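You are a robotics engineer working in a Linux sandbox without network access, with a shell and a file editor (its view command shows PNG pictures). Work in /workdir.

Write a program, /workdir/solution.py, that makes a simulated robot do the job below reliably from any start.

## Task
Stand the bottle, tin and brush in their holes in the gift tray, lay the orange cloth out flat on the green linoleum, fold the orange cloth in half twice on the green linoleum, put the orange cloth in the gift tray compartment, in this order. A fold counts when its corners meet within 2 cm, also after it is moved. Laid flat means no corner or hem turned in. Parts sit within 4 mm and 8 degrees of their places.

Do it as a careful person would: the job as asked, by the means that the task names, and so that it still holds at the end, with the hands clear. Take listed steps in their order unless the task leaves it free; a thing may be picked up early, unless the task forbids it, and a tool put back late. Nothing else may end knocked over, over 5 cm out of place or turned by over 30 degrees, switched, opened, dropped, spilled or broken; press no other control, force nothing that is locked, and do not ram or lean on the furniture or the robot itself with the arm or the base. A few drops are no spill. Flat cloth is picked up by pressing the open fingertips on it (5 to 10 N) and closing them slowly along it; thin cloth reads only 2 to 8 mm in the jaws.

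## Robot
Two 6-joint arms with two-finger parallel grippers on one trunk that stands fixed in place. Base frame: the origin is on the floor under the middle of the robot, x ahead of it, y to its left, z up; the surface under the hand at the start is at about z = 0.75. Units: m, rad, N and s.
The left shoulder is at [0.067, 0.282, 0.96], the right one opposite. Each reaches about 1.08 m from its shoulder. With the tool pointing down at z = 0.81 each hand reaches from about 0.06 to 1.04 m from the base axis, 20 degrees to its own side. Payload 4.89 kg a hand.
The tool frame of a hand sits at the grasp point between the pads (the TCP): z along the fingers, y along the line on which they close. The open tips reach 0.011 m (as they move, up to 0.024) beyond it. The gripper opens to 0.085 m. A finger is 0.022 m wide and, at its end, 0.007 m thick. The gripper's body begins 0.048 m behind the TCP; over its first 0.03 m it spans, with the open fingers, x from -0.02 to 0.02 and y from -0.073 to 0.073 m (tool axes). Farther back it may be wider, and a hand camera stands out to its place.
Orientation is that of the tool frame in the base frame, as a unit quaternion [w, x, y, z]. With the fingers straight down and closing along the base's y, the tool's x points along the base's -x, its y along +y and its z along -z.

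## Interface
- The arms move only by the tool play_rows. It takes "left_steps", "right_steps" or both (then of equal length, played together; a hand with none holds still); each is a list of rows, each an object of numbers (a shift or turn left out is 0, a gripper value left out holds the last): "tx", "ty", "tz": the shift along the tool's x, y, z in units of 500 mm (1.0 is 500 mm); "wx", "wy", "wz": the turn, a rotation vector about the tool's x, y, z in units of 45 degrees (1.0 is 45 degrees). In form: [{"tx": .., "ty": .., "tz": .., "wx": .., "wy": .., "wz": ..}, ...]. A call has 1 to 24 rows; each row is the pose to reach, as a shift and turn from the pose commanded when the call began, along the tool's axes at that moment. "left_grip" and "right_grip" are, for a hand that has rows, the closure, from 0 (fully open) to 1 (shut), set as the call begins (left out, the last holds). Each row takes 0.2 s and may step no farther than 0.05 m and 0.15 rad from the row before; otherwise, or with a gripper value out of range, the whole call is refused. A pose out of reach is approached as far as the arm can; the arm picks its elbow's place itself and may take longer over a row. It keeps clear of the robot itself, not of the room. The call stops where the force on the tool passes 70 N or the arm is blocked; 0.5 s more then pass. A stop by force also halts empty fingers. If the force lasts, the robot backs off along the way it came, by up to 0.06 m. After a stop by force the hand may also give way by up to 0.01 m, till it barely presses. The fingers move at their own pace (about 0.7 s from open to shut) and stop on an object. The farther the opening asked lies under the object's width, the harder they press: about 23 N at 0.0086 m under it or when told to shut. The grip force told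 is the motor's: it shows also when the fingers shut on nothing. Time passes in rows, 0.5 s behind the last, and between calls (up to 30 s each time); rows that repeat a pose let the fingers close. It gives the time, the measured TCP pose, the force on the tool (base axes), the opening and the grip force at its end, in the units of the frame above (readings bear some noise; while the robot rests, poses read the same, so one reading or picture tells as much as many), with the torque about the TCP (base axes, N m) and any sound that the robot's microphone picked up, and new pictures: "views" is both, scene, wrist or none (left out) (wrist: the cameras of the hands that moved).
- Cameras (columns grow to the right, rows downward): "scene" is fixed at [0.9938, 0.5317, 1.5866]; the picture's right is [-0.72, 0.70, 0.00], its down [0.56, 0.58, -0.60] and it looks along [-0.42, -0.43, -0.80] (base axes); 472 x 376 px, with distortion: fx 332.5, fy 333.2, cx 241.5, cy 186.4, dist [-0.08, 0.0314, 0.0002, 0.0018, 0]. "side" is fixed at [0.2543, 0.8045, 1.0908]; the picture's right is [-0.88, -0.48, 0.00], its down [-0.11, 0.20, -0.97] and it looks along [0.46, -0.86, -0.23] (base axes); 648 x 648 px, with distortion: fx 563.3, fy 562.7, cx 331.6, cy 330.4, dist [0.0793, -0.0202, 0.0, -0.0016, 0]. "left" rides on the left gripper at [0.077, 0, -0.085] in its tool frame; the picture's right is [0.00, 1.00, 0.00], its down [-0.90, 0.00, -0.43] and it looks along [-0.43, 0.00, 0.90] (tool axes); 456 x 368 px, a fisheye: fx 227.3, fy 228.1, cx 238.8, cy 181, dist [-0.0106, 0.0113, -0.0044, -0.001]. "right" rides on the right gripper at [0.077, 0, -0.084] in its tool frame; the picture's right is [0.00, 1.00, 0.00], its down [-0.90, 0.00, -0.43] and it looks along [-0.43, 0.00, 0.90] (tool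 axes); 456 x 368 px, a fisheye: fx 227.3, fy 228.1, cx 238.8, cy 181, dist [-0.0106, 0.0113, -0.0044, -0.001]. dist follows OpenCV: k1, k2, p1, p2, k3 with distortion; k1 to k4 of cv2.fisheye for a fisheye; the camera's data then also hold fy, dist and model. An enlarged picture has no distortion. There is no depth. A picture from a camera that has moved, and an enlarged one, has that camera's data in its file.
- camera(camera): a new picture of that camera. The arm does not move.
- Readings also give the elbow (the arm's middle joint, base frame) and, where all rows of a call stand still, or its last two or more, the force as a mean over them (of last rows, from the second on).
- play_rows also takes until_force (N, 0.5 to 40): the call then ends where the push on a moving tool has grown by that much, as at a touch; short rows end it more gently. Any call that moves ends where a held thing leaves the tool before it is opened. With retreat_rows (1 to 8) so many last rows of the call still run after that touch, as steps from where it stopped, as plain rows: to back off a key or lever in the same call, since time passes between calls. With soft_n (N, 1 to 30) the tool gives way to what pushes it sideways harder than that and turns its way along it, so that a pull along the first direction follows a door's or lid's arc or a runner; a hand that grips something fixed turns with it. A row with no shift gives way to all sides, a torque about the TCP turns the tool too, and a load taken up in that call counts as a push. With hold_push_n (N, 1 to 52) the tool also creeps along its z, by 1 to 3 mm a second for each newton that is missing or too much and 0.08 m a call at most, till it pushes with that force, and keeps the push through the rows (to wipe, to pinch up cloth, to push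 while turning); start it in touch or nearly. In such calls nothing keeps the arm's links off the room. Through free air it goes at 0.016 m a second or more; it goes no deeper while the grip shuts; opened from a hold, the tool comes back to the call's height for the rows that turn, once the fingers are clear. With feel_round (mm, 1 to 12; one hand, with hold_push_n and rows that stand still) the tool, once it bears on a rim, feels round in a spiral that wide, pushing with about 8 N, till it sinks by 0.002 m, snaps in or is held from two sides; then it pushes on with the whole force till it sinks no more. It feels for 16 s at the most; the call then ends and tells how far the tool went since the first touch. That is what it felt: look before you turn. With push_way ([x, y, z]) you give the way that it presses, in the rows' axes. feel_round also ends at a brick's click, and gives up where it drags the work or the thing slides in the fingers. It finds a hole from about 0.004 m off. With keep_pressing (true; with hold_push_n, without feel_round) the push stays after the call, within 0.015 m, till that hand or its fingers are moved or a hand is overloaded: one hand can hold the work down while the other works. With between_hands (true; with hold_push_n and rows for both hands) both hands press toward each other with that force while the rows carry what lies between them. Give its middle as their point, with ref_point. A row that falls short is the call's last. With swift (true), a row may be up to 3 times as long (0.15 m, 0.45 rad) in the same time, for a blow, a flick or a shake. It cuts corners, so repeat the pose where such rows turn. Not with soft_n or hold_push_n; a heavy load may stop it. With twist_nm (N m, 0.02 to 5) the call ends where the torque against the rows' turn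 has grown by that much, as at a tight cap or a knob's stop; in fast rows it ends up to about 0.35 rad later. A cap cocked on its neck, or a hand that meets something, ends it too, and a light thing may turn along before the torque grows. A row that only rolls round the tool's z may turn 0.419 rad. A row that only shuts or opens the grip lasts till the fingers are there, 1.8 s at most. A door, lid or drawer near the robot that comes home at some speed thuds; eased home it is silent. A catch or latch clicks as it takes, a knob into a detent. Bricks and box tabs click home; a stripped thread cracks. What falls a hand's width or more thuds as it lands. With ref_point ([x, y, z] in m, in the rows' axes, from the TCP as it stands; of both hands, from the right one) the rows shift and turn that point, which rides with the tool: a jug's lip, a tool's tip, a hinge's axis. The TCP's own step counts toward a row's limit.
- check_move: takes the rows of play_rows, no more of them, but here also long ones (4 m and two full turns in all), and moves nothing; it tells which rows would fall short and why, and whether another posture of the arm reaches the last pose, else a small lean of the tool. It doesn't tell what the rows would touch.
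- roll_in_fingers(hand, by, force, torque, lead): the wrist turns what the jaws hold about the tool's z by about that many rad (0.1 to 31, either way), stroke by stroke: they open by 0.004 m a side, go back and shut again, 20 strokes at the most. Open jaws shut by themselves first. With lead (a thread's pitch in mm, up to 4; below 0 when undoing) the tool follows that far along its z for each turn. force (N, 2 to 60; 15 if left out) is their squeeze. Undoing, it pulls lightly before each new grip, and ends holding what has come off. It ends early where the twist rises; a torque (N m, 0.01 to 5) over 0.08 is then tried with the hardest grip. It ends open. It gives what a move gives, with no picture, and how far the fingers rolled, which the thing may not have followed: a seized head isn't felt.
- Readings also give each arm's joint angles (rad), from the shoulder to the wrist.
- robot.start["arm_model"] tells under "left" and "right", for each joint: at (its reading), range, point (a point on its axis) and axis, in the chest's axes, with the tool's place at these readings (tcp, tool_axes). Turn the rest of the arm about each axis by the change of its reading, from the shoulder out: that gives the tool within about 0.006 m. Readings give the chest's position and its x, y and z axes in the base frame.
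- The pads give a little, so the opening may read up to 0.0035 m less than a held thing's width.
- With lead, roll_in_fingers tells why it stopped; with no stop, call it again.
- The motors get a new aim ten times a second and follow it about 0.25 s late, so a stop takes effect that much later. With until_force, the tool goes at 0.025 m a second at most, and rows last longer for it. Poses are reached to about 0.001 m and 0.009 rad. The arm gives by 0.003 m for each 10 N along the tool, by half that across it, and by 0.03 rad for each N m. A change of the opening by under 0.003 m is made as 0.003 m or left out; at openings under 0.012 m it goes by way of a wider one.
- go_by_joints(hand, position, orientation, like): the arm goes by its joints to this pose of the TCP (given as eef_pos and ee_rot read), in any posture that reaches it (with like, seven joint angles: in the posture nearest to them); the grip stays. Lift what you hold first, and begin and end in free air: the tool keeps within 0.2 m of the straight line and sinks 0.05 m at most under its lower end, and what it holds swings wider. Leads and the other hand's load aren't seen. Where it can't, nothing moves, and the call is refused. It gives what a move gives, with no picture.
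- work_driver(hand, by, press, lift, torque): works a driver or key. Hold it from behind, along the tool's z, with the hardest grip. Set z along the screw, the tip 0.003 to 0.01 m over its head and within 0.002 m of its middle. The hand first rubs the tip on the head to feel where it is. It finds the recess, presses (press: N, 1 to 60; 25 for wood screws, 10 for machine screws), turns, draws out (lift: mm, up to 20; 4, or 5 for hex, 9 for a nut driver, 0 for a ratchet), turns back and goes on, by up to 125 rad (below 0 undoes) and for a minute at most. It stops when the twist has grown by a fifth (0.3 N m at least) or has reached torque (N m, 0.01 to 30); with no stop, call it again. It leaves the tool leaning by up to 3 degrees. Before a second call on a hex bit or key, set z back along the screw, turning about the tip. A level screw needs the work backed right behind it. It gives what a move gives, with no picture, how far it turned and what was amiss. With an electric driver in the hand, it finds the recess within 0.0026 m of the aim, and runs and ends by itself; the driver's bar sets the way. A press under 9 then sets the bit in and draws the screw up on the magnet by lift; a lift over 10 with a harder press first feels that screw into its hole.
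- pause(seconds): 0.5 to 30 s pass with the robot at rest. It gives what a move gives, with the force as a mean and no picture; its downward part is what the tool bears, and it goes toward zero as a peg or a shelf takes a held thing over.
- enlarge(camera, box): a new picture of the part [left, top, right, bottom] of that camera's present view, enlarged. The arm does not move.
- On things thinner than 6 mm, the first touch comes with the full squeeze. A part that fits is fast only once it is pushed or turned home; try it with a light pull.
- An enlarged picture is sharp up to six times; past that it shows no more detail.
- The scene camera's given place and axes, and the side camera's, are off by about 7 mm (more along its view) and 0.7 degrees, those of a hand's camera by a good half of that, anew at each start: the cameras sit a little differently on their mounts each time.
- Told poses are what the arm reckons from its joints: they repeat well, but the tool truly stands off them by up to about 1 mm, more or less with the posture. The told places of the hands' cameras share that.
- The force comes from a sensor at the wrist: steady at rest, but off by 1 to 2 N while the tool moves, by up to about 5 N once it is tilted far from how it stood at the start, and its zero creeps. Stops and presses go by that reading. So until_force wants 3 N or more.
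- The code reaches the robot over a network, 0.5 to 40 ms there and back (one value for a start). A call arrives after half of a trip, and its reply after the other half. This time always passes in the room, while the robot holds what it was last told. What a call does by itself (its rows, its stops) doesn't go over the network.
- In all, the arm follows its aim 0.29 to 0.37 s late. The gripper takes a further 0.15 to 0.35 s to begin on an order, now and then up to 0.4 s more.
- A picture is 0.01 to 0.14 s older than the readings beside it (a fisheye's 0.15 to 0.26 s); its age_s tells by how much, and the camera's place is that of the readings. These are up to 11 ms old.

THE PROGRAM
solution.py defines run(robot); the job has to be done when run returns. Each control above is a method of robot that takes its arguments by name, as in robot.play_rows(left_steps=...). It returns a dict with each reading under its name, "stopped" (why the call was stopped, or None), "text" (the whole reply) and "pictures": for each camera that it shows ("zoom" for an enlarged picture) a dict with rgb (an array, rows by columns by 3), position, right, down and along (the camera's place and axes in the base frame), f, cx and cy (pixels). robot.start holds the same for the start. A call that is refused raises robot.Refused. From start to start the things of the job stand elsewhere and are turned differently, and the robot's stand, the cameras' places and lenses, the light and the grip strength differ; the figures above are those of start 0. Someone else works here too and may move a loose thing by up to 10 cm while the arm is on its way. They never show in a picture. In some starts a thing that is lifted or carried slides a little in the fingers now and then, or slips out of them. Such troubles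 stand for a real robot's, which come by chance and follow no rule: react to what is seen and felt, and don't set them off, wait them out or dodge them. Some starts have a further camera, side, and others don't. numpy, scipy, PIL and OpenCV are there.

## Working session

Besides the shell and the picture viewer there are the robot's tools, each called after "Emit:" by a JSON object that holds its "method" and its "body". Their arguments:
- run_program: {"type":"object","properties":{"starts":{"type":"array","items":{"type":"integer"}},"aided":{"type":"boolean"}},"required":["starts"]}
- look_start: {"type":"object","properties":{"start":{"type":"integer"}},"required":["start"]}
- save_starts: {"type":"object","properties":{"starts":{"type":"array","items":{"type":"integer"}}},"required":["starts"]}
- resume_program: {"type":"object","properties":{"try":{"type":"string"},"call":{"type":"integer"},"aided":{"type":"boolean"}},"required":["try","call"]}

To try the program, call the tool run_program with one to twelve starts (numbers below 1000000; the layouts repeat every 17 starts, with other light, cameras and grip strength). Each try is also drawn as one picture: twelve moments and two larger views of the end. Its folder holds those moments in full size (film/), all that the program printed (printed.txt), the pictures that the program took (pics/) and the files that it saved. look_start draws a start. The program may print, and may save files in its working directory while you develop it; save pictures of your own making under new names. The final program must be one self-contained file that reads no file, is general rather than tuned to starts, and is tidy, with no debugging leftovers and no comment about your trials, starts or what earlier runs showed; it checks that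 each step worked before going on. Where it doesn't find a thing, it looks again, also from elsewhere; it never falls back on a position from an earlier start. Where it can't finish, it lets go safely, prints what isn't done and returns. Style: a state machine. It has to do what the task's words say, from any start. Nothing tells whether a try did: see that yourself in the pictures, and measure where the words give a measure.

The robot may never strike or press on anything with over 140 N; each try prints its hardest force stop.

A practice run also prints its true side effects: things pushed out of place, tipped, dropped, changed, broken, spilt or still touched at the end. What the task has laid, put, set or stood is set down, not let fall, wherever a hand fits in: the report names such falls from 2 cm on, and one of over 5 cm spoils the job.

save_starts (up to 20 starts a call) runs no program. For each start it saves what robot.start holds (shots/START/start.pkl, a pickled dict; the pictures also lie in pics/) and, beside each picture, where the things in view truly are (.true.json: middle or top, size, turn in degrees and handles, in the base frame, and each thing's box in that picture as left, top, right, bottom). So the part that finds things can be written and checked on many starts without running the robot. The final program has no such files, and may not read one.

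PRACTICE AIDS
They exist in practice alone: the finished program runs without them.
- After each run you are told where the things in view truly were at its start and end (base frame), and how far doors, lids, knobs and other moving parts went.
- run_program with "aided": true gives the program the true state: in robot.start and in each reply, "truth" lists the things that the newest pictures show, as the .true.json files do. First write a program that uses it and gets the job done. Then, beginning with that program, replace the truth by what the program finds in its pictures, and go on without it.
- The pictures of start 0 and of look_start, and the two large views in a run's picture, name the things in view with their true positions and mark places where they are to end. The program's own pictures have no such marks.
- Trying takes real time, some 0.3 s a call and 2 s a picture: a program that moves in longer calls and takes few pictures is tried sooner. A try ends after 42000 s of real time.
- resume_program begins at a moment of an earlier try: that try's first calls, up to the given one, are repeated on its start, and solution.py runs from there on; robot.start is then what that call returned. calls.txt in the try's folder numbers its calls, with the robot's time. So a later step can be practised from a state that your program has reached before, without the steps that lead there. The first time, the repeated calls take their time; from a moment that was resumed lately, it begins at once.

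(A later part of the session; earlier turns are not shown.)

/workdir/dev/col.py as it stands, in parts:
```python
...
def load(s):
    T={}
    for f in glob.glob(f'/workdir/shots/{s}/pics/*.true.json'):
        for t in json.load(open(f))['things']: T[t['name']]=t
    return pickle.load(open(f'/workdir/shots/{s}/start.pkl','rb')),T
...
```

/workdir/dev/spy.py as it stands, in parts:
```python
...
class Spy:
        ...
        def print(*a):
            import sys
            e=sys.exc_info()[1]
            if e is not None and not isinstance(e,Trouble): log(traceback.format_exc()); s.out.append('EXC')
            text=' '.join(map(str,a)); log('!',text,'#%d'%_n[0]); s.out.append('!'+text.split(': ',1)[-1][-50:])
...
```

```bash
cd /workdir/dev; cat lay.py fold.py
```

```text
# ---------------------------------------------------------------- laying the cloth out

DIAGONALS = ((3, 1), (2, 0))


class Spreader:
    """Opens the cloth by hanging it from two places on its edge. Each pinch leaves a crease, so a cloth that lies
    mostly open is mended by sliding and stroking."""

    def __init__(self, cloth):
        self.cloth, self.bench, self.arms = cloth, cloth.bench, cloth.arms
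        self.spent, self.areas = [], []
        self.tried = Counter()
        self.relaid = self.quarters_due = 0
        self.cramped = None

    def _flat(self, sheet):
        """Whether the cloth is flat; what stretching does not draw out is put down to creases."""
        stretched = all(self.tried[ends] for ends in DIAGONALS)
        return sheet.is_flat(0.005 * stretched + 0.005 * self.tried["all"] + 0.002 * min(self.relaid, 2))

    def lies_flat(self, sheet):
        return self._flat(sheet) and outside(sheet.quad, (LINO, LINO), self.bench.lino).max() < -0.002

    def improve(self, sheet):
        """Makes one move that brings the cloth nearer to lying flat on the linoleum."""
        cloth, off, cramped, self.cramped = self.cloth, self.cloth.place - sheet.middle, self.cramped, None
        if sheet.is_open():
            self.areas = []
        if self._flat(sheet):
            cloth.haul(sheet.middle, cloth.place, -sheet.skew)
        elif norm(off - (0, 0.02)) > 0.09:
            cloth.shove(sheet, off - (0, 0.03))
            self.spent = []
        elif cramped is not None:
            cloth.shove(sheet, 0.045 * unit(cloth.place - cramped))
        elif sheet.is_spread() and self._mend(sheet):
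            return
        elif not sheet.is_open():
            self._open(sheet)
        else:
            self.relaid += 1
            quad, lost = sheet.quad, 1.4 * np.maximum(0, sheet.cuts - 0.008)
            self._lay_by_hem(*[quad[k] + unit(quad[3 - k] - quad[k]) * lost[k] for k in (2, 1)])

    def _mend(self, sheet):
        """Applies the remedy that suits the faults best; False if none is left and the cloth is still not flat."""
        quad, cuts, tried = sheet.quad, sheet.cuts, self.tried
        fault = lambda i, j: max(DIAGONAL - norm(quad[i] - quad[j]) - 0.016, cuts[i] - 0.008, cuts[j] - 0.008)
        due = [ends for ends in DIAGONALS if tried[ends] < (2 + tried["corner"] if fault(*ends) > 0 else 1)]
        worst = int(np.argmax(cuts))
        if not tried["comb"] and max(CLOTH - sheet.sides[[0, 2]].min(), cuts[[0, 3]].max()) > 0.022:
            tried["comb"] += 1
            self._comb(quad)
        elif due and (norm(self.cloth.place - quad.mean(0)) > 0.04 or abs(sheet.skew) > 0.35) and tried["haul"] < 3:
            tried["haul"] += 1
            self.cloth.haul(quad.mean(0), self.cloth.place, -sheet.skew)
        elif due:
            ends = max(due, key=lambda ends: fault(*ends) - tried[ends])
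            tried[ends] += 1
            self._stretch(quad[list(ends)], cuts[list(ends)])
        elif cuts[worst] > 0.008 and sheet.area > 0.75 * CLOTH ** 2 and tried["corner"] < 2:
            tried["corner"] += 1
            if worst in (1, 2):
                self.turn(sheet, 1 if worst == 2 else -1)
                quad = self.cloth.look().quad
            self._comb(quad)
        else:
            tried["all"] = 1
            return self._flat(sheet)
        return True

    def _open(self, sheet):
        """Takes a crumpled cloth by the two likeliest ends of a hem."""
        self.areas.append(sheet.area)
        fresh = lambda hold: all(norm(hold.xy - xy) > 0.035 for xy in self.spent)
        hems = [hem for hem in sheet.hems() if any(map(fresh, hem))]
        pair = hems[0] if hems else self._rough_pair(sheet)
        stalled = len(self.areas) > 3 and max(self.areas[-3:]) < max(self.areas[:-3]) + 0.03 * CLOTH ** 2
        if stalled or not pair:
            self.areas = []
            return self._draw_out(min(sheet.holds(), key=lambda hold: hold.flaw + 3 * (not fresh(hold))))
        if hems:
            self._lay_by_hem(pair[0].xy, pair[1].xy, pair)
        else:
            self._lay_roughly(*pair)

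    def _misses(self, hold):
        return sum(norm(hold.xy - xy) < 0.03 for xy in self.spent)

    def _rough_pair(self, sheet):
        """Two holds across the far side of a heap, with room for both hands."""
        holds, pairs = sheet.holds(), []
        doubt = lambda hold: 0.5 * hold.flaw - 20 * hold.xy[0] + 1.5 * self._misses(hold)
        for left in holds:
            for right in holds:
                span = left.xy - right.xy
                skew = abs(wrap(heading(span) - np.pi / 2))
                if 0.15 < norm(span) < CLOTH + 0.015 and skew < 0.9:
                    pairs.append((doubt(left) + doubt(right) + 3 * skew, len(pairs), left, right))
        return min(pairs)[2:] if pairs else None

    def _nip(self, holds, depth, margin, liked=0.0):
        """Nips the cloth, deeper where that came to nothing before."""
        misses = max(map(self._misses, holds.values()))
        try:
            self.cloth.nip(holds, depth + 0.006 * min(misses, 2), margin, liked)
        except NoRoom as trouble:
            self.cramped = trouble.xy
            raise
        self.spent += [holds[h].xy for h in self.cloth.empty_hands() if h in holds]
        self.cloth.check_hold()

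    def _draw_out(self, hold):
        """Hangs the cloth from one place and lays it down at full length."""
        hand = max(HANDS, key=lambda h: self.arms.spare_reach(h, at(hold.xy, TABLE + 0.05), tool()) + 0.05 * SIDE[h])
        self._nip({hand: hold}, 0.036, 0.014)
        tips, top = self.arms.tips(hand), at(self.cloth.place - (0.02, 0.05 * SIDE[hand]), TABLE + 0.38)
        self.cloth.carry({hand: (tips + (top - tips) * (0.2, 0.2, 0.5), self.arms.rot(hand))},
                         {hand: (top, leaned(tool(), (0.6, -SIDE[hand]), 0.6))}, step=0.045, rest=2)
        self.cloth.let_go()
        self.spent = [self.arms.tips(hand)[:2]]

    def _lay_roughly(self, left, right):
        """Takes two holds one after the other, the first hand leaning out of the second one's way."""
        self._nip(dict(left=left), 0.036, 0.014)
        aside = leaned(self.arms.rot("left"), right.xy - left.xy, 0.7)
        self.cloth.carry(dict(left=(self.arms.tips("left") + UP * 0.006, aside)))
        self._nip(dict(right=right), 0.036, 0.016)
        self._drape({h: leaned(tool(), (0, -SIDE[h]), 0.5) for h in HANDS}, 0.12, self.cloth.place[1] + 0.025)

    def _lay_by_hem(self, left, right, corners=None):
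        """Takes the hem between two corners by its ends, square to it."""
        holds = {}
        for hand, xy, other, corner in zip(HANDS, (left, right), (right, left), corners or (None, None)):
            along = max(corner.hems, key=lambda u: u @ (other - xy)) if corner else unit(other - xy)
            inward = across(along) * np.sign(across(along) @ (corner.inward if corner else self.cloth.seen_at - xy))
            holds[hand] = Hold(xy + along * 0.013, inward, 0)
        self._nip(holds, 0.03, 0.009, -np.pi / 2)
        turn = wrap(np.pi / 2 - heading(left - right))
        rots = {h: tool(np.pi / 2 * np.sign(yaw_of(self.arms.rot(h)) + turn)) for h in HANDS}
        self._drape(rots, 0.05, self.cloth.place[1])

    def _drape(self, rots, slack, y):
        """Hangs the cloth from both hands, draws its top taut and lays it down toward the robot."""
        arms, cloth, length = self.arms, self.cloth, CLOTH - 0.025
        rots = {h: leaned(rot, AHEAD, 0.75) for h, rot in rots.items()}
        abreast = lambda x, z, span: {h: (np.array([x, y + SIDE[h] * span / 2, z]), rots[h]) for h in HANDS}
        far, near, top = cloth.place[0] + CLOTH / 2 + 0.035, cloth.place[0] - CLOTH / 2 + 0.025, TABLE + length + 0.025
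        span = norm((arms.tips("left") - arms.tips("right"))[:2]) - 0.01
        while any(arms.spare_reach(h, *by_tips(*leg)) < 0.006
                  for width in (span, CLOTH) for h, leg in abreast(far, top, width).items()):
            far -= 0.005
        hang = abreast(far, top, span)
        rise = {h: (arms.tips(h) + (hang[h][0] - arms.tips(h)) * (0.1, 0.1, 0.3), arms.rot(h)) for h in HANDS}
        cloth.carry(rise, hang, rest=2)
        arms.go(dict(left=(arms.pos("left") + (0, slack, 0), None)), step=0.0035, until_force=3)
        cloth.check_hold()
        span, far = norm(arms.tips("left") - arms.tips("right")) - 0.005, far - 0.01
        slope = [(far + (near - far) * t - 0.025 * np.sin(np.pi * t), TABLE + length + (0.015 - length) * t)
                 for t in np.linspace(0, 1, 14)]
        cloth.carry(*[abreast(x, z, span) for x, z in slope], step=0.045)
        self.spent = [arms.tips(h)[:2] + (-0.02, 0.015 * SIDE[h]) for h in HANDS]
        cloth.release(dict.fromkeys(HANDS, -0.037 * AHEAD))
        cloth.seen_at, self.tried, self.quarters_due = cloth.place, Counter(), 2

    def turn(self, sheet, quarters):
        """Turns the cloth by quarter turns, a little to the left of its place, where its corners have room."""
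        start = sheet.quad.mean(0)
        for _ in range(abs(quarters)):
            self.cloth.haul(start, self.cloth.place + (0.03, 0.05), (quarters * np.pi / 2 - sheet.skew) / abs(quarters))
            start = self.cloth.seen_at
            self.quarters_due = int((self.quarters_due - np.sign(quarters) + 1) % 4 - 1)

    def _comb(self, quad):
        """Slides the near side out over the table's edge, where what is turned in falls open, and draws it back."""
        middle, inward = quad.mean(0), across(unit(quad[2] - quad[1]))
        near, far = min((quad[[0, 3]] - middle) @ inward), (middle - quad[1]) @ inward
        brink = np.array([self.bench.edge + max(0.025, near - 0.075), self.cloth.place[1]])
        self.cloth.glide(middle, self.cloth.place + AHEAD * (CLOTH / 2 - far), -heading(-inward), via=brink)
        self.cloth.seen_at = self.cloth.place

    def _stretch(self, ends, cuts):
        """Draws the cloth out between two opposite corners, one under each hand, stroking a turned-in one open."""
        arms, corners, rots = self.arms, dict(zip(HANDS, ends)), {}
        pull, inward = np.clip((DIAGONAL - norm(ends[0] - ends[1])) / 2 + 0.003, 0.006, 0.045), unit(ends[1] - ends[0])
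        spot = lambda hand, depth, z: at(corners[hand] + SIDE[hand] * inward * depth, TABLE + z)
        for hand in HANDS:
            choices = [tool(wrap(heading(inward) - np.pi / 2, np.pi), pitch) for pitch in (0, 0.1, 0.2, 0.3, 0.4)]
            farthest = spot(hand, 0.012 - pull, 0.06)
            rots[hand] = max(choices, key=lambda rot: min(0.008, arms.spare_reach(hand, *by_tips(farthest, rot))))

        def tips(hands, depth, z, **step):
            return dict({h: by_tips(spot(h, depth, z + 0.011 * abs(rots[h][2, 0])), rots[h]) for h in hands}, **step)

        self.bench.travel(0.008, **tips(HANDS, 0.05, 0.06))
        for cut, hand in sorted(zip(cuts, HANDS)):
            depth, z = (0.059, 0.004) if cut > 0.007 else (0.04, 0.016)
            self.bench.move(tips([hand], depth, z + 0.016), tips([hand], depth, z, step=0.008),
                            tips([hand], 0.019, 0.004, step=0.011), rest=1)
            self.cloth.press([hand], 5)
        apart = {h: (arms.pos(h) - at(SIDE[h] * inward * pull, 0), None) for h in HANDS}
        arms.go(apart, step=0.004, rest=1, hold_push_n=5)
        arms.go(tips(HANDS, 0.012 - pull, 0.013), rest=2, opening=0.025)
        self.bench.lift_off(HANDS, 0.05)


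# ---------------------------------------------------------------- folding the cloth and putting it away

OVERHANG, DIP, SPLAY = 0.026, 0.35, 1.2
SLACK = 0.007  # Cloth that lies loose is this much shorter than cloth that is drawn out.
CREEP = 0.003  # A fold draws its upper layer back by this much as it settles.
LANDING_DIPS = (0.65, 0.8, 0.98)
HALF_DIAGONAL = DIAGONAL / 4  # Of the cloth folded twice.


def scooping(hand):
    """How a hand comes in from the side, along the table's edge."""
    return facing(way(-SIDE[hand] * SPLAY), DIP, -SIDE[hand])


def flip(hand, start, end, dip):
    """The way of a hand's finger tips through a fold; it turns over with its corner and lands at this dip."""
    halfway = leaned(tool(SIDE[hand] * np.pi / 2), (0, -SIDE[hand]), 1.1)
    landed = facing(way(np.pi + SIDE[hand] * SPLAY), dip, SIDE[hand])
    turns = Slerp([0, 0.5, 1], Rotation.from_matrix([scooping(hand), halfway, landed]))
    arc = ((0, 0), (0.1, 0.25), (0.25, 0.58), (0.5, 0.82), (0.75, 0.62), (0.9, 0.3), (1, 0))
    radius = norm(end - start) / 2
    return [(at(start + (end - start) * t, TABLE + 0.016 + 0.004 * t + rise * radius), turns(t).as_matrix())
            for t, rise in arc]


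def swept(path):
    """The room that the shut gripper takes up along such a way, and as it is drawn out at the end."""
    tips, rot = path[-1]
    path = path + [(tips - at(unit(rot[:2, 2]), 0) * 0.036, rot)]
    return np.vstack([placed(gripper_balls(0.015), *by_tips(*leg)) for leg in path])


class Folder:
    """Takes the cloth by its faces where it is slid over the table's edge, which leaves no pleats in it."""

    def __init__(self, cloth):
        self.cloth, self.bench, self.arms = cloth, cloth.bench, cloth.arms
        self.open_way = None

    def needed_room(self):
        """The room beside the cloth's place that laying out and folding take up, as balls."""
        points, _ = rim((CLOTH / 2, CLOTH / 2), self.cloth.place, 0.02)
        start = np.array([self.bench.edge - 0.014, self.cloth.place[1] - CLOTH / 2 + 0.022])
        balls = swept(flip("right", start, start + AHEAD * (CLOTH - 0.02), LANDING_DIPS[-1])) + (0, 0, 0, 0.008)
        over_hems = np.c_[points, np.tile((TABLE + 0.12, 0.1), (len(points), 1))]
        return np.vstack([over_hems, balls[balls[:, 2] < TABLE + 0.15]])

    def _to_edge(self, sheet, side):
        """Slides the cloth until the side from this corner to the one before it overhangs the table's edge evenly.

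        Gives the view of it there, and its length from each hand's corner to the far end.
        """
        edge, y, quad = self.bench.edge, self.cloth.place[1], np.roll(sheet.quad, -side, 0)
        lengths = dict.fromkeys(HANDS, CLOTH)
        for _ in range(6):
            for hand, near, far in (("right", 0, 1), ("left", 3, 2)):
                if quad[near, 0] > edge + 0.004:
                    if norm(quad[near] - quad[far]) < lengths[hand] - 0.026:
                        raise Trouble("the cloth has buckled")
                    lengths[hand] = norm(quad[near] - quad[far]) + SLACK
                quad[near] = quad[far] + unit(quad[near] - quad[far]) * lengths[hand]
            if np.abs(edge - quad[[0, 3], 0] - OVERHANG).max() < 0.004 and abs(quad[:, 1].mean() - y) < 0.015:
                return sheet, lengths
            turn = wrap(np.pi / 2 - heading(quad[3] - quad[0]))
            goal = np.array([edge + np.mean(list(lengths.values())) / 2 - OVERHANG + 0.04 * (abs(turn) > 0.3), y])
            if norm(quad[3] - quad[0]) > 0.75 * CLOTH:
                self.cloth.haul(quad.mean(0), goal, turn)
            else:
                lead = 0.07 * (abs(turn) < 0.3 and goal[0] < quad[:, 0].mean())
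                self.cloth.glide(quad.mean(0) - lead * way(-turn), goal - lead * AHEAD, turn)
            area, sheet = sheet.area, self.cloth.view("left", goal, 0.18)
            if abs(sheet.area / area - 1) > 0.15:
                raise Trouble("the cloth has not slid as a whole")
            quad = sheet.quad.copy()
        raise Trouble("the cloth does not come to lie at the table's edge")

    def _under(self, rots, tips, opening, **step):
        """The poses with the tip of each hand's lower finger at its point."""
        for hand, rot in rots.items():
            upward = rot[:, 1] * np.sign(rot[2, 1])
            step[hand] = (tips[hand] - rot[:, 2] * tip_reach(opening) + upward * opening / 2, rot)
        return step

    def _scoop_ends(self, places):
        """Comes in from both sides under the overhanging hem and takes its ends by their faces."""
        rots = {h: scooping(h) for h in HANDS}

        def under(back, out, z, opening, **step):
            x = self.bench.edge - 0.011 * np.sin(SPLAY) - out
            tips = {h: np.array([x, places[h], TABLE + z]) - at(unit(rots[h][:2, 2]), 0) * back for h in HANDS}
            return self._under(rots, tips, opening, **step)

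        self.bench.travel(0.058, **under(0.05, 0.003, 0.06, 0.058))
        self.bench.move(under(0.05, 0.003, -0.028, 0.058))
        self.bench.move(under(0, 0.003, -0.028, 0.058, step=0.02))
        self.cloth.holding = list(HANDS)
        self.arms.go(under(0, 0.004, -0.004, 0.016, step=0.005), opening=0.016)
        self.arms.go(under(0, 0.004, 0, 0), rest=2, opening=0)
        self.cloth.check_hold()

    def _flips(self, starts, ends):
        """The stops of both hands through a fold, landing as flat as there is room."""
        paths = [max((flip(h, starts[h], ends[h], dip) for dip in LANDING_DIPS),
                     key=lambda path: min(0.008, clearance(swept(path), self.bench.things))) for h in HANDS]
        return [dict(zip(HANDS, legs)) for legs in zip(*paths)]

    def _drift(self, hand, corner):
        """How far the corner that a hand is making for has been dragged."""
        out = np.array([1, SIDE[hand]])
        try:
            sheet = self.cloth.read(self.bench.eyes.wide(hand), corner - 0.02 * out, 0.06)
        except NotSeen:
            return np.zeros(2)
        return np.clip(sheet.corner_near(corner, out) - corner, -0.035, 0.02)

    def fold(self, sheet, side):
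        """Lays the corners of one side, from this corner to the one before it, on those of the opposite side."""
        arms, edge = self.arms, self.bench.edge
        sheet, lengths = self._to_edge(sheet, side)
        far = dict(left=sheet.quad[2], right=sheet.quad[1])
        brink = sheet.line[np.abs(sheet.line[:, 0] - edge - 0.014) < 0.008, 1]
        hems = {h: brink[np.abs(brink - far[h][1]) < 0.03] for h in HANDS}
        if min(map(len, hems.values())) < 5:
            raise Trouble("the cloth does not hang squarely over the table's edge")
        hems = {h: np.median(ys) for h, ys in hems.items()}
        self._scoop_ends({h: hems[h] - SIDE[h] * 0.022 for h in HANDS})
        starts, ends = {h: arms.tips(h)[:2] - (0, SIDE[h] * 0.001) for h in HANDS}, {}
        for hand, start in starts.items():
            axis = unit(far[hand] - (edge + 0.014, hems[hand]))
            ends[hand] = start + axis * (2 * (far[hand] - start) @ axis - lengths[hand] + CREEP)
        self.cloth.carry(*self._flips(starts, ends)[:5], step=0.025)
        ends = {h: ends[h] + self._drift(h, far[h]) for h in HANDS}
        stretch = max(0, norm(ends["left"] - ends["right"]) - norm(starts["left"] - starts["right"]))
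        ends = {h: ends[h] - (0, SIDE[h] * stretch / 2) for h in HANDS}
        self.cloth.carry(*self._flips(starts, ends)[5:], step=0.025)
        self.cloth.release({h: -0.036 * unit(arms.rot(h)[:2, 2]) for h in HANDS})
        self.cloth.seen_at = (far["left"] + far["right"]) / 2 - AHEAD * CLOTH / 4
        self.open_way = np.pi / 4

    def corner_to_edge(self, sheet):
        """Slides the folded cloth until its four loose corners point over the table's edge; gives its pose there."""
        y = max(0.05, self.bench.lino[1] + 0.05)
        for _ in range(4):
            middle = sheet.quad.mean(0)
            aim = self.open_way + np.mean([wrap(heading(xy - middle) - self.open_way, np.pi / 2) for xy in sheet.quad])
            turn, self.open_way = wrap(np.pi - aim), np.pi
            if abs(turn) < 0.12:
                goal = np.array([self.bench.edge + HALF_DIAGONAL - 0.045, y])
                self.cloth.glide(middle, goal, turn, 0.05)
                return Pose(goal, np.pi / 4)
            goal = np.array([self.bench.edge + HALF_DIAGONAL + 0.012, y])
            self.cloth.glide(middle, goal, turn * 1.03, 0.05)
            sheet = self.cloth.view("left", goal, 0.14)
            if not sheet.is_folded(CLOTH / 2, CLOTH / 2):
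                raise Trouble("the folded cloth has not slid as a whole")
        raise Trouble("the folded cloth does not turn")

    def scoop_corner(self, y):
        """Takes the overhanging corner by its faces with the right hand, lifting it on the lower finger."""
        rots = dict(right=facing(AHEAD, DIP, 1))
        under = lambda out, z, opening, **step: self._under(
            rots, dict(right=np.array([self.bench.edge - out, y, TABLE + z])), opening, **step)
        self.bench.travel(FULL_OPENING, **under(0.056, 0.06, FULL_OPENING), **self.cloth.idle("right"))
        self.bench.move(under(0.066, -0.05, FULL_OPENING), under(0.008, -0.05, FULL_OPENING, step=0.02),
                        under(0.009, -0.012, FULL_OPENING, step=0.02))
        self.cloth.holding = ["right"]
        for opening, out, z in ((0.05, 0.007, -0.008), (0.02, 0.007, -0.004), (0, 0.004, 0)):
            self.arms.go(under(out, z, opening), rest=2, opening=opening)
        self.cloth.check_hold()

    def way_in(self, things, depth=0.037):
        """The roomiest way of laying the cloth, held at this depth by a corner, along a diagonal of the compartment:
        the room, the way from that corner inward, the hand's orientation and the path of its finger tips."""
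        tray, length, ways = things["tray"], 2 * HALF_DIAGONAL - depth, []
        around = {name: pose for name, pose in things.items() if name not in ("tray", "stack")}
        slope = ((length + 0.02, length + 0.04), (length - 0.02, length - 0.005), (length * 0.4, length * 0.5),
                 (0, 0.016))
        for inward in way(tray.yaw + np.pi / 4 + np.arange(4) * np.pi / 2).T:
            end = tray.world(COMPARTMENT[0]) + inward * (0.008 - HALF_DIAGONAL + depth)
            path = [at(end + inward * ahead, TRAY_FLOOR + z) for ahead, z in slope]
            for dip in (0.88, 1.05, 1.2) * bool(-1.5 < heading(inward) < 2):
                rot = facing(inward, dip, 1)
                room = min(self.bench.room("right", *by_tips(point, rot), 0.015, around)
                           for point in (*path, path[-1] + at(-depth * inward, 0.016)))
                ways.append((min(room, 0.012) + 0.002 * inward[0] - 0.01 * dip, len(ways), room, inward, rot, path))
        return max(ways)[2:]

    def lay_in(self):
        """Hangs the folded cloth from its corner and lays it down in the compartment."""
        arms = self.arms
        _, inward, rot, path = self.way_in(self.bench.things)
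        start, level = arms.tips("right"), facing(AHEAD, 0.88, 1)
        legs = ((start + UP * 0.02, arms.rot("right")), (start + (0.05, 0, 0.11), level),
                (at(start + (0.12, 0, 0), path[0][2]), level), (path[0], rot))
        self.cloth.carry(*[dict(right=leg) for leg in legs], step=0.03, rest=3)
        self.cloth.carry(*[dict(right=(point, rot)) for point in path[1:]], step=0.025)
        self.cloth.release(dict(right=-0.039 * inward), 0.016)
        self.cloth.seen_at = self.bench.things["tray"].world(COMPARTMENT[0])
```

```bash
cd /workdir/dev; cat job.py; cat spy.py; cat var.py; cat dry.py | head -60
```

```text
# ---------------------------------------------------------------- the job

class State(Enum):
    """The steps of the job: what each has to bring about, and how often it may be entered."""
    SURVEY = ("finding the things", 3)
    SET_UPRIGHT = ("standing a fallen part up", 12)
    STAND_PARTS = ("standing the parts in their holes", 30)
    MAKE_ROOM = ("clearing the linoleum", 8)
    LAY_FLAT = ("laying the cloth out flat", 70)
    FOLD_ONCE = ("the first fold", 10)
    FOLD_TWICE = ("the second fold", 6)
    STOW = ("putting the cloth in the compartment", 5)
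    TIDY_UP = ("putting the tray back and checking it", 8)
    DONE = ("done", 0)


class Job:
    """Each state's method does a step, checks it and gives the next state; after trouble the hands let go and the
    state is entered again."""

    def __init__(self, robot):
        self.robot, self.bench = robot, Bench(robot)
        self.tray, self.cloth = Tray(self.bench), Cloth(self.bench)
        self.spreader, self.folder = Spreader(self.cloth), Folder(self.cloth)
        self.sheet, self.stowed = None, False

    def run(self):
        state, visits = State.SURVEY, Counter()
        while state is not State.DONE and visits[state] < state.value[1]:
            visits[state] += 1
            try:
                state = getattr(self, state.name.lower())()
            except Exception as trouble:
                print(f"Trouble with {state.value[0]}: {trouble}.")
                self.let_go()
        self.withdraw()
        if state is not State.DONE:
            steps = list(State)
            print("Not done: " + ", ".join(step.value[0] for step in steps[steps.index(state):-1]) + ".")

    def let_go(self):
        self.sheet = None
        for action in (self.tray.let_go, self.cloth.let_go, self.raise_hands):
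            try:
                action()
            except Exception as trouble:
                print(f"Trouble with letting go: {trouble}.")

    def raise_hands(self):
        arms = self.bench.arms
        for hand in HANDS:
            if arms.pos(hand)[2] < TABLE + 0.12 and not self.tray.grasp:
                arms.grip([hand], min(arms.opening(hand) + 0.016, FULL_OPENING))
                if arms.pos(hand)[2] < TABLE + 0.03 and arms.rot(hand)[2, 2] > -0.5:
                    arms.go({hand: (arms.pos(hand) - at(unit(arms.rot(hand)[:2, 2]), 0) * 0.05, None)})
                self.bench.lift_off([hand], TABLE + 0.14 - arms.pos(hand)[2])
            if arms.spare_reach(hand, arms.pos(hand), arms.rot(hand)) < 0.01:
                arms.go({hand: (arms.pos(hand) + at(arms.homeward(hand, arms.pos(hand)) * 0.05, 0.01), None)})

    def withdraw(self):
        try:
            if self.bench.lino is not None:
                self.bench.travel(**{h: self.bench.parked(h) for h in HANDS})
        except (Trouble, self.robot.Refused) as trouble:
            print(f"Trouble with withdrawing: {trouble}.")

    def view_cloth(self):
        """The newest view of the cloth, if untouched since; else a new one, with all of it on the table."""
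        sheet, self.sheet = self.sheet or self.cloth.look(), None
        if sheet.line[:, 0].min() < self.bench.edge + 0.002:
            self.cloth.shove(sheet, AHEAD * 0.06)
            sheet = self.cloth.look()
        return sheet

    def survey(self):
        self.bench.find_lino()
        self.bench.survey()
        self.bench.find_edge()
        return State.STAND_PARTS

    def set_upright(self):
        name = self.tray.next_part()
        if self.tray.measure_free(name).fall:
            self.tray.turn_over(name)
        return State.STAND_PARTS

    def stand_parts(self):
        tray, name = self.tray, self.tray.next_part()
        if name is None:
            return State.TIDY_UP if self.stowed else State.MAKE_ROOM
        tray.find(name)
        short = lambda pose: tray.lack_of_reach(pose, [middle for middle, _ in HOLES.values()])
        if short(self.bench.things["tray"]) > 0.008 and tray.free_shift(short).any():
            tray.slide(tray.free_shift(short))
            tray.find(name)
        pose = tray.measure_free(name)
        if pose.fall:
            return State.SET_UPRIGHT
        if pose.base > TRAY_FLOOR:
            tray.take_out(name)
            return State.STAND_PARTS
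        tray.take(name)
        tray.set_in()
        if not tray.stands(name):
            raise Trouble(f"the {name} does not stand in its hole")
        return State.STAND_PARTS

    def make_room(self):
        tray, needed = self.tray, self.folder.needed_room()

        def fault(pose):
            return max(0, -clearance(needed, tray.solids(pose))) + 0.3 * tray.lack_of_reach(pose, [COMPARTMENT[0]])

        tray.find()
        for _ in range(2):
            shift = tray.free_shift(fault)
            if fault(self.bench.things["tray"]) > 0.005 and norm(shift) > 0.015:
                tray.slide(shift)
        return State.LAY_FLAT

    def lay_flat(self):
        sheet = self.view_cloth()
        if self.spreader.lies_flat(sheet):
            self.sheet = sheet
            self.spreader.tried.clear()
            return State.FOLD_ONCE
        self.spreader.improve(sheet)
        return State.LAY_FLAT

    def fold_once(self):
        sheet = self.view_cloth()
        if not sheet.is_flat(0.014):
            return State.LAY_FLAT
        if self.spreader.quarters_due:
            # On the far side, the corners that the fingers have bent up will point into the folds.
            self.spreader.turn(sheet, self.spreader.quarters_due)
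            return State.FOLD_ONCE
        self.folder.fold(sheet, 0)
        self.sheet = self.cloth.look()
        return State.FOLD_TWICE

    def fold_twice(self):
        sheet = self.view_cloth()
        if not sheet.is_folded(CLOTH, CLOTH / 2):
            self.sheet = sheet
            return State.LAY_FLAT
        self.folder.fold(sheet, 3 if sheet.sides[0] < sheet.sides[1] else 0)
        self.sheet = self.cloth.look()
        return State.STOW

    def stow(self):
        sheet, things = self.view_cloth(), self.bench.things
        if not sheet.is_folded(CLOTH / 2, CLOTH / 2):
            return State.MAKE_ROOM
        if self.cloth.on_tray(sheet):
            return State.TIDY_UP
        things["stack"] = self.folder.corner_to_edge(sheet)
        try:
            self.bring_back(lambda pose: max(0, 0.006 - self.folder.way_in(dict(things, **self.tray.solids(pose)))[0]))
        finally:
            stack = things.pop("stack")
        self.folder.scoop_corner(stack.xy[1])
        self.folder.lay_in()
        return State.TIDY_UP

    def bring_back(self, fault):
        """Slides the tray back to where it stood, or as near to that as its pose there has no fault."""
        tray = self.tray
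        tray.find()
        for _ in range(2):
            home = self.bench.things["tray"].xy - tray.shifted
            shift = tray.free_shift(lambda pose: 0.3 * norm(pose.xy - home) + fault(pose))
            if norm(shift) > 0.025:
                tray.slide(shift)

    def tidy_up(self):
        things, middle, size = self.bench.things, *COMPARTMENT
        self.bring_back(lambda pose: 0)
        try:
            sheet = self.cloth.view("right", things["tray"].world(middle), 0.15, TRAY_FLOOR + 0.008)
        except NotSeen:
            return State.STOW
        self.stowed = sheet.is_folded(CLOTH / 2, CLOTH / 2, 0.015) and self.cloth.on_tray(sheet)
        if not self.stowed:
            return State.STOW
        if outside(things["tray"].local(sheet.line), size, middle).max() > -0.002:
            self.cloth.glide(sheet.middle, things["tray"].world(middle), opening=0.05, level=TRAY_FLOOR)
            return State.TIDY_UP
        return State.DONE if all(self.tray.stands(name) for name in PARTS) else State.STAND_PARTS


def run(robot):
    Job(robot).run()

import pickle, traceback
np.set_printoptions(precision=3,suppress=True,linewidth=200)
_n=[0]; _log=open('log.txt','w')
def keep(tag,**d):
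    _n[0]+=1; pickle.dump(d,open('d%03d_%s.pkl'%(_n[0],tag),'wb'))
def log(*a): _log.write(' '.join(map(str,a))+'\n'); _log.flush()
_N={'tray':'oak gift tray','bottle':'oil bottle','tin':'beeswax tin','brush':'wax brush','scrap':'scrap tray','chair':'doll chair'}
_mm=lambda v:'('+','.join('%d'%round(x*1000) for x in v)+')'
class Spy:
    def __init__(s,J):
        global fit_edges,locate,print
        s.J=J; s.B=B=J.bench; s.A=A=B.arms; s.TR={t['name']:t for t in J.robot.start.get('truth',[])}; s.tag='x'; s.calls=0; s.out=[]
        oc=A.call
        def call(name,**a):
            s.calls+=1; r=oc(name,**a)
            for t in r.get('truth') or []: s.TR[t['name']]=t
            if name=='play_rows':
                hs=[h for h in HANDS if h+'_steps' in a]
                log('    c%d %.1f'%(s.calls,r['time']),len(a[hs[0]+'_steps']),{k:(round(v,2) if isinstance(v,float) else v) for k,v in a.items() if 'steps' not in k},*['%s %s F%s w%.1f'%(h[0],A.tips(h).round(4),A.force(h).round(1),A.opening(h)*1000) for h in hs],r.get('stopped') or '',r['text'].split('\n')[0][:200] if 'feel_round' in a else '')
                if 'until_force' in a and a['until_force']==3: s.side()
            return r
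        A.call=call
        for f in('wide','close'):
            def w(*a,_f=getattr(B.eyes,f),_k=f):
                s.calls+=0; p=_f(*a); keep(s.tag+'_'+_k+a[0][0],pic=p,truth=list(s.TR.values()),args=a,lino=B.lino,state={h:(A.pos(h),A.rot(h),A.opening(h)) for h in HANDS}); return p
            setattr(B.eyes,f,w)
        fe,lo,pr=fit_edges,locate,print
        def err(n,p):
            t=s.TR.get(_N.get(n))
            return '%s %.0fdeg'%(_mm(p.xy-t['centre'][:2]),np.degrees(wrap(p.yaw-np.radians(t['yaw']),np.pi))) if t else p.xy
        def fit_edges(n,*a):
            p,q=fe(n,*a); log('   fit',n,'#%d %.2f'%(_n[0],q),err(n,p)); return p,q
        def locate(n,*a,**k):
            p,q=lo(n,*a,**k); log('   loc',n,'#%d %.2f'%(_n[0],q),err(n,p)); return p,q
        def print(*a):
            import sys
            e=sys.exc_info()[1]
            if e is not None and not isinstance(e,Trouble): log(traceback.format_exc()); s.out.append('EXC')
            text=' '.join(map(str,a)); log('!',text,'#%d'%_n[0]); s.out.append('!'+text.split(': ',1)[-1][-50:])
        s.print=pr
        ov=J.cloth.view
        def view(*a,**k):
            sh=ov(*a,**k); log('V #%d'%_n[0],s.cloth(),'a%.3f'%(sh.area/CLOTH**2),'s'+_mm(sh.sides),'c'+_mm(sh.cuts),'b%.0f'%(sh.bulge*1000),'hid' if sh.hidden.any() else ''); return sh
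        J.cloth.view=view
        s.trace(J,*[x.name.lower() for x in State][:-1]); s.trace(J.tray,'measure','_drag','turn_over','take_out','take','set_in','stands','slide')
        s.trace(J.spreader,'_draw_out','_lay_roughly','_lay_by_hem','_stretch','_comb'); s.trace(J.cloth,'glide','haul','let_go','_fetch')
        s.trace(J.folder,'fold','_scoop_ends','scoop_corner','lay_in')
        od=J.folder._drift
        def drift(h,xy):
            s.tag='drift'; r=od(h,xy); t=s.TR.get('orange cloth'); c=np.array(t['own_corners'] if t else [[0,0,0]]); c=c[c[:,2]<.78]
            log('D #%d'%_n[0],h[0],_mm(r),'true',*[_mm(p[:2]-xy) for p in c if norm(p[:2]-xy)<.06]); return r
        J.folder._drift=drift
        on=J.cloth.nip
        def nip(holds,*a):
            on(holds,*a); t=s.TR.get('orange cloth')
            near=lambda xy:min((round(norm(np.array(c[:2])-xy)*1000),i) for i,c in enumerate(t['own_corners'])) if t else ''
            log('N',*['%s%s f%.1f %s w%.1f'%(h[0],_mm(x.xy),x.flaw,near(x.xy),A.opening(h)*1000) for h,x in holds.items()])
        J.cloth.nip=nip
    def cloth(s):
        t=s.TR.get('orange cloth')
        if not t: return ''
        c=np.array(t['own_corners']); d=np.linalg.norm(c[:,None]-c,axis=2); h=np.linalg.norm((c[:,None]-c)[...,:2],axis=2)
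        pair=min((max(d[0,1],d[2,3]),max(h[0,1],h[2,3])),(max(d[0,3],d[1,2]),max(h[0,3],h[1,2])))
        return 'lo%.2f top%d z%s pair%s all%s'%(t['lies_open'],round((t['top_z']-.75)*1000),_mm(c[:,2]-.75),_mm(pair),_mm((d.max(),h.max())))
    def side(s):
        if 'side' in s.J.robot.start['pictures']:
            r=s.A.call('camera',camera='side'); keep(s.tag+'_side',pic=r['pictures']['side'],truth=r.get('truth'))
    def trace(s,obj,*names):
        for n in names:
            def w(*a,_f=getattr(obj,n),_k=n,**k):
                log('>',_k,*[x if isinstance(x,str) else _mm(x) for x in a if isinstance(x,str) or isinstance(x,np.ndarray) and x.ndim==1],'#%d c%d t%.0f'%(_n[0],s.calls,s.A.last['time'])); s.tag=_k.strip('_').replace('_','')
                r=_f(*a,**k)
                if _k in('_scoop_ends','scoop_corner'): s.side()
                if _k in('stands',): log('=',r,{q:s.TR.get(_N[a[0]],{}).get(q) for q in('foot_top_z','tilt')})
                return r
            setattr(obj,n,w)
def run(robot):
    J=Job(robot); J.spy=S=Spy(J); k=int(abs(robot.start['left_eef_pos'][0])*1e4)
    variant(J,k)
    try: J.run()
    except Exception: log(traceback.format_exc()); S.out.append(traceback.format_exc()[-200:])
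    log('END',S.A.last['time'],S.cloth()); S.print(' '.join(S.out)[-300:],S.cloth())

def variant(J,k):
    n=Counter()
    def limit(name,most,then):
        f=getattr(J,name)
        def g():
            n[name]+=1
            if n[name]>most: print('LIMIT',name); return then
            return f()
        setattr(J,name,g)
    limit('stand_parts',14,State.MAKE_ROOM); limit('lay_flat',20,State.DONE)
"""runs the built solution on the fake robot, with a survey put in by hand"""
import runpy,os,sys,numpy as np,pickle,glob
from fake import Fake
os.makedirs('/tmp/dry',exist_ok=True); os.chdir('/tmp/dry')
G=runpy.run_path('/workdir/solution.py'); G['run'](Fake(7))
os.system('grep -v "^    c" log.txt | cut -c1-200 | tail -25')
```

```bash
cd /workdir/runs/037_start112; ls; sed -n 1,200p log.txt | grep -n "turn_over" ; awk '/turn_over/{f=1} f{print; n++} n>30{exit}' log.txt | cut -c1-220; grep -n "" calls.txt | sed -n 98,110p | cut -c1-400
```

```text
calls.txt
d001_survey_wides.pkl
d002_survey_widel.pkl
d003_survey_wider.pkl
d004_survey_widel.pkl
d005_survey_closel.pkl
d006_survey_wider.pkl
d007_survey_closer.pkl
d008_survey_widel.pkl
d009_survey_closel.pkl
d010_survey_wider.pkl
d011_survey_closer.pkl
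d012_survey_widel.pkl
d013_survey_closel.pkl
d014_survey_wider.pkl
d015_survey_closer.pkl
d016_survey_closel.pkl
d017_standparts_wider.pkl
d018_measure_closer.pkl
d019_measure_closer.pkl
d020_measure_closer.pkl
d021_measure_closer.pkl
d022_turnover_wider.pkl
d023_turnover_wider.pkl
d024_measure_closer.pkl
d025_turnover_wider.pkl
d026_standparts_wider.pkl
d027_measure_closer.pkl
d028_take_wider.pkl
d029_setin_wider.pkl
d030_stands_wider.pkl
d031_measure_closer.pkl
d032_standparts_wider.pkl
d033_measure_closer.pkl
d034_take_wider.pkl
d035_setin_wider.pkl
d036_stands_wider.pkl
d037_measure_closer.pkl
film
film.png
log.txt
pics
printed.txt
solution.py
76:> turn_over tin #21 c38 t117
106:> turn_over tin #24 c53 t138
> turn_over tin #21 c38 t117
    c39 119.9 6 {'right_grip': 0.13, 'swift': True} r [ 0.777 -0.303  0.833] F[-1.2  1.8 -0.2] w74.2  
   loc lying tin #22 0.60 [ 0.773 -0.307]
    c41 123.2 3 {'until_force': 6} r [ 0.77  -0.306  0.788] F[-0.4  1.1 -0.4] w74.2  
    c42 124.5 1 {'right_grip': 0.55} r [ 0.766 -0.306  0.784] F[-0.1  0.8 -0.2] w49.5  
    c43 125.5 2 {} r [ 0.766 -0.307  0.804] F[-1.2  1.7 -0.9] w49.5  
! Trouble with standing a fallen part up: the right hand fell short of its place. #22
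    c44 126.5 1 {} r [ 0.764 -0.306  0.824] F[-0.5  1.3 -1.1] w49.5  
   loc tray #23 0.18 (-59,-27) 79deg
   fit tray #23 0.15 (-54,-23) 79deg
   fit tray #23 0.16 (-57,-36) 80deg
   fit tray #23 0.11 (-92,-59) -15deg
   fit tray #23 0.08 (-62,-87) 77deg
   fit tray #23 0.11 (-30,-70) -19deg
   fit tray #23 1.00 (0,-1) 0deg
   fit tray #23 0.33 (-30,35) -90deg
   fit tray #23 0.15 (-80,4) -10deg
    c46 129.8 7 {} r [ 0.638 -0.306  0.804] F[-0.8  1.5 -0.4] w49.5  
    c47 131.8 10 {'until_force': 4} r [ 0.636 -0.306  0.779] F[-1.2  1.3  1.6] w49.5 stopped in row 8 (right hand): the force on the tool changed by as much as was asked; the commanded pose now lies on the row's line, as
    c48 133.1 1 {'right_grip': 0.27} r [ 0.638 -0.306  0.781] F[-1.1  1.2  0.2] w62.4  
    c49 133.9 1 {} r [ 0.638 -0.306  0.8  ] F[-0.9  0.9 -0.6] w62.4  
> let_go #23 c49 t134
    c50 135.2 1 {'right_grip': 0.08} r [ 0.641 -0.307  0.804] F[-0.8  0.6 -0.8] w78.5  
    c51 136.3 2 {} r [ 0.641 -0.307  0.88 ] F[-0.9  0.5 -0.5] w78.5  
> set_upright #23 c51 t136
> measure tin #23 c51 t136
    c52 137.8 4 {'left_grip': 0.0, 'right_grip': 0.0, 'swift': True} l [0.537 0.44  1.039] F[-0.3 -0.2 -0.3] w85.1 r [ 0.718 -0.308  0.865] F[0.2 0.1 0. ] w85.1  
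   loc tin #24 0.26 (6,1) -77deg
   loc lying tin #24 0.73 [ 0.643 -0.309]
   loc upturned tin #24 0.30 [ 0.64  -0.309]
> turn_over tin #24 c53 t138
98:98 115.0 s play_rows
99:99 115.3 s enlarge
100:100 117.1 s play_rows
101:101 117.4 s enlarge
102:102 119.9 s play_rows
103:103 120.2 s camera
104:104 123.2 s play_rows
105:105 124.5 s play_rows
106:106 125.5 s play_rows
107:107 126.5 s play_rows
108:108 126.8 s camera
109:109 129.8 s play_rows
110:110 131.8 s play_rows
```

```bash
cd /workdir/dev; python3 - <<'E'
import pickle
s=pickle.load(open('/workdir/shots/0/start.pkl','rb'))
m=s['arm_model']['right']
for k,v in m.items(): print(k,v)
E
```

```text
at [-0.00297, 0.24365, 0.0, 1.44251, 1.68686, 1.57027, -0.00349]
range [[-2.96706, 2.96706], [-1.65806, 1.95477], [0.0, 0.0], [0.03491, 2.86234], [-1.15192, 4.76475], [-2.96706, 2.96706], [-3.05433, 3.05433]]
point [[0.06, -0.42, 0.0], [0.0604, -0.282, 0.0], [0.0604, -0.282, 0.0], [0.1626, -0.4133, 0.4124], [0.5519, -0.4144, 0.3673], [0.5523, -0.2874, 0.3673], [0.6524, -0.2877, 0.2674]]
axis [[0.0, 0.0, 1.0], [0.0029, 1.0, 0.0], [0.0, 0.0, 0.0], [0.0029, 1.0, 0.0], [-0.0029, -1.0, 0.0], [-1.0, 0.0029, -0.0007], [0.0007, 0.0005, -1.0]]
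slides [False, False, False, False, False, False, False]
tcp [0.6525, -0.2876, 0.1254]
tool_axes [[-1.0, -0.0005, -0.0007], [-0.0005, 1.0, 0.0005], [0.0007, 0.0005, -1.0]]
```

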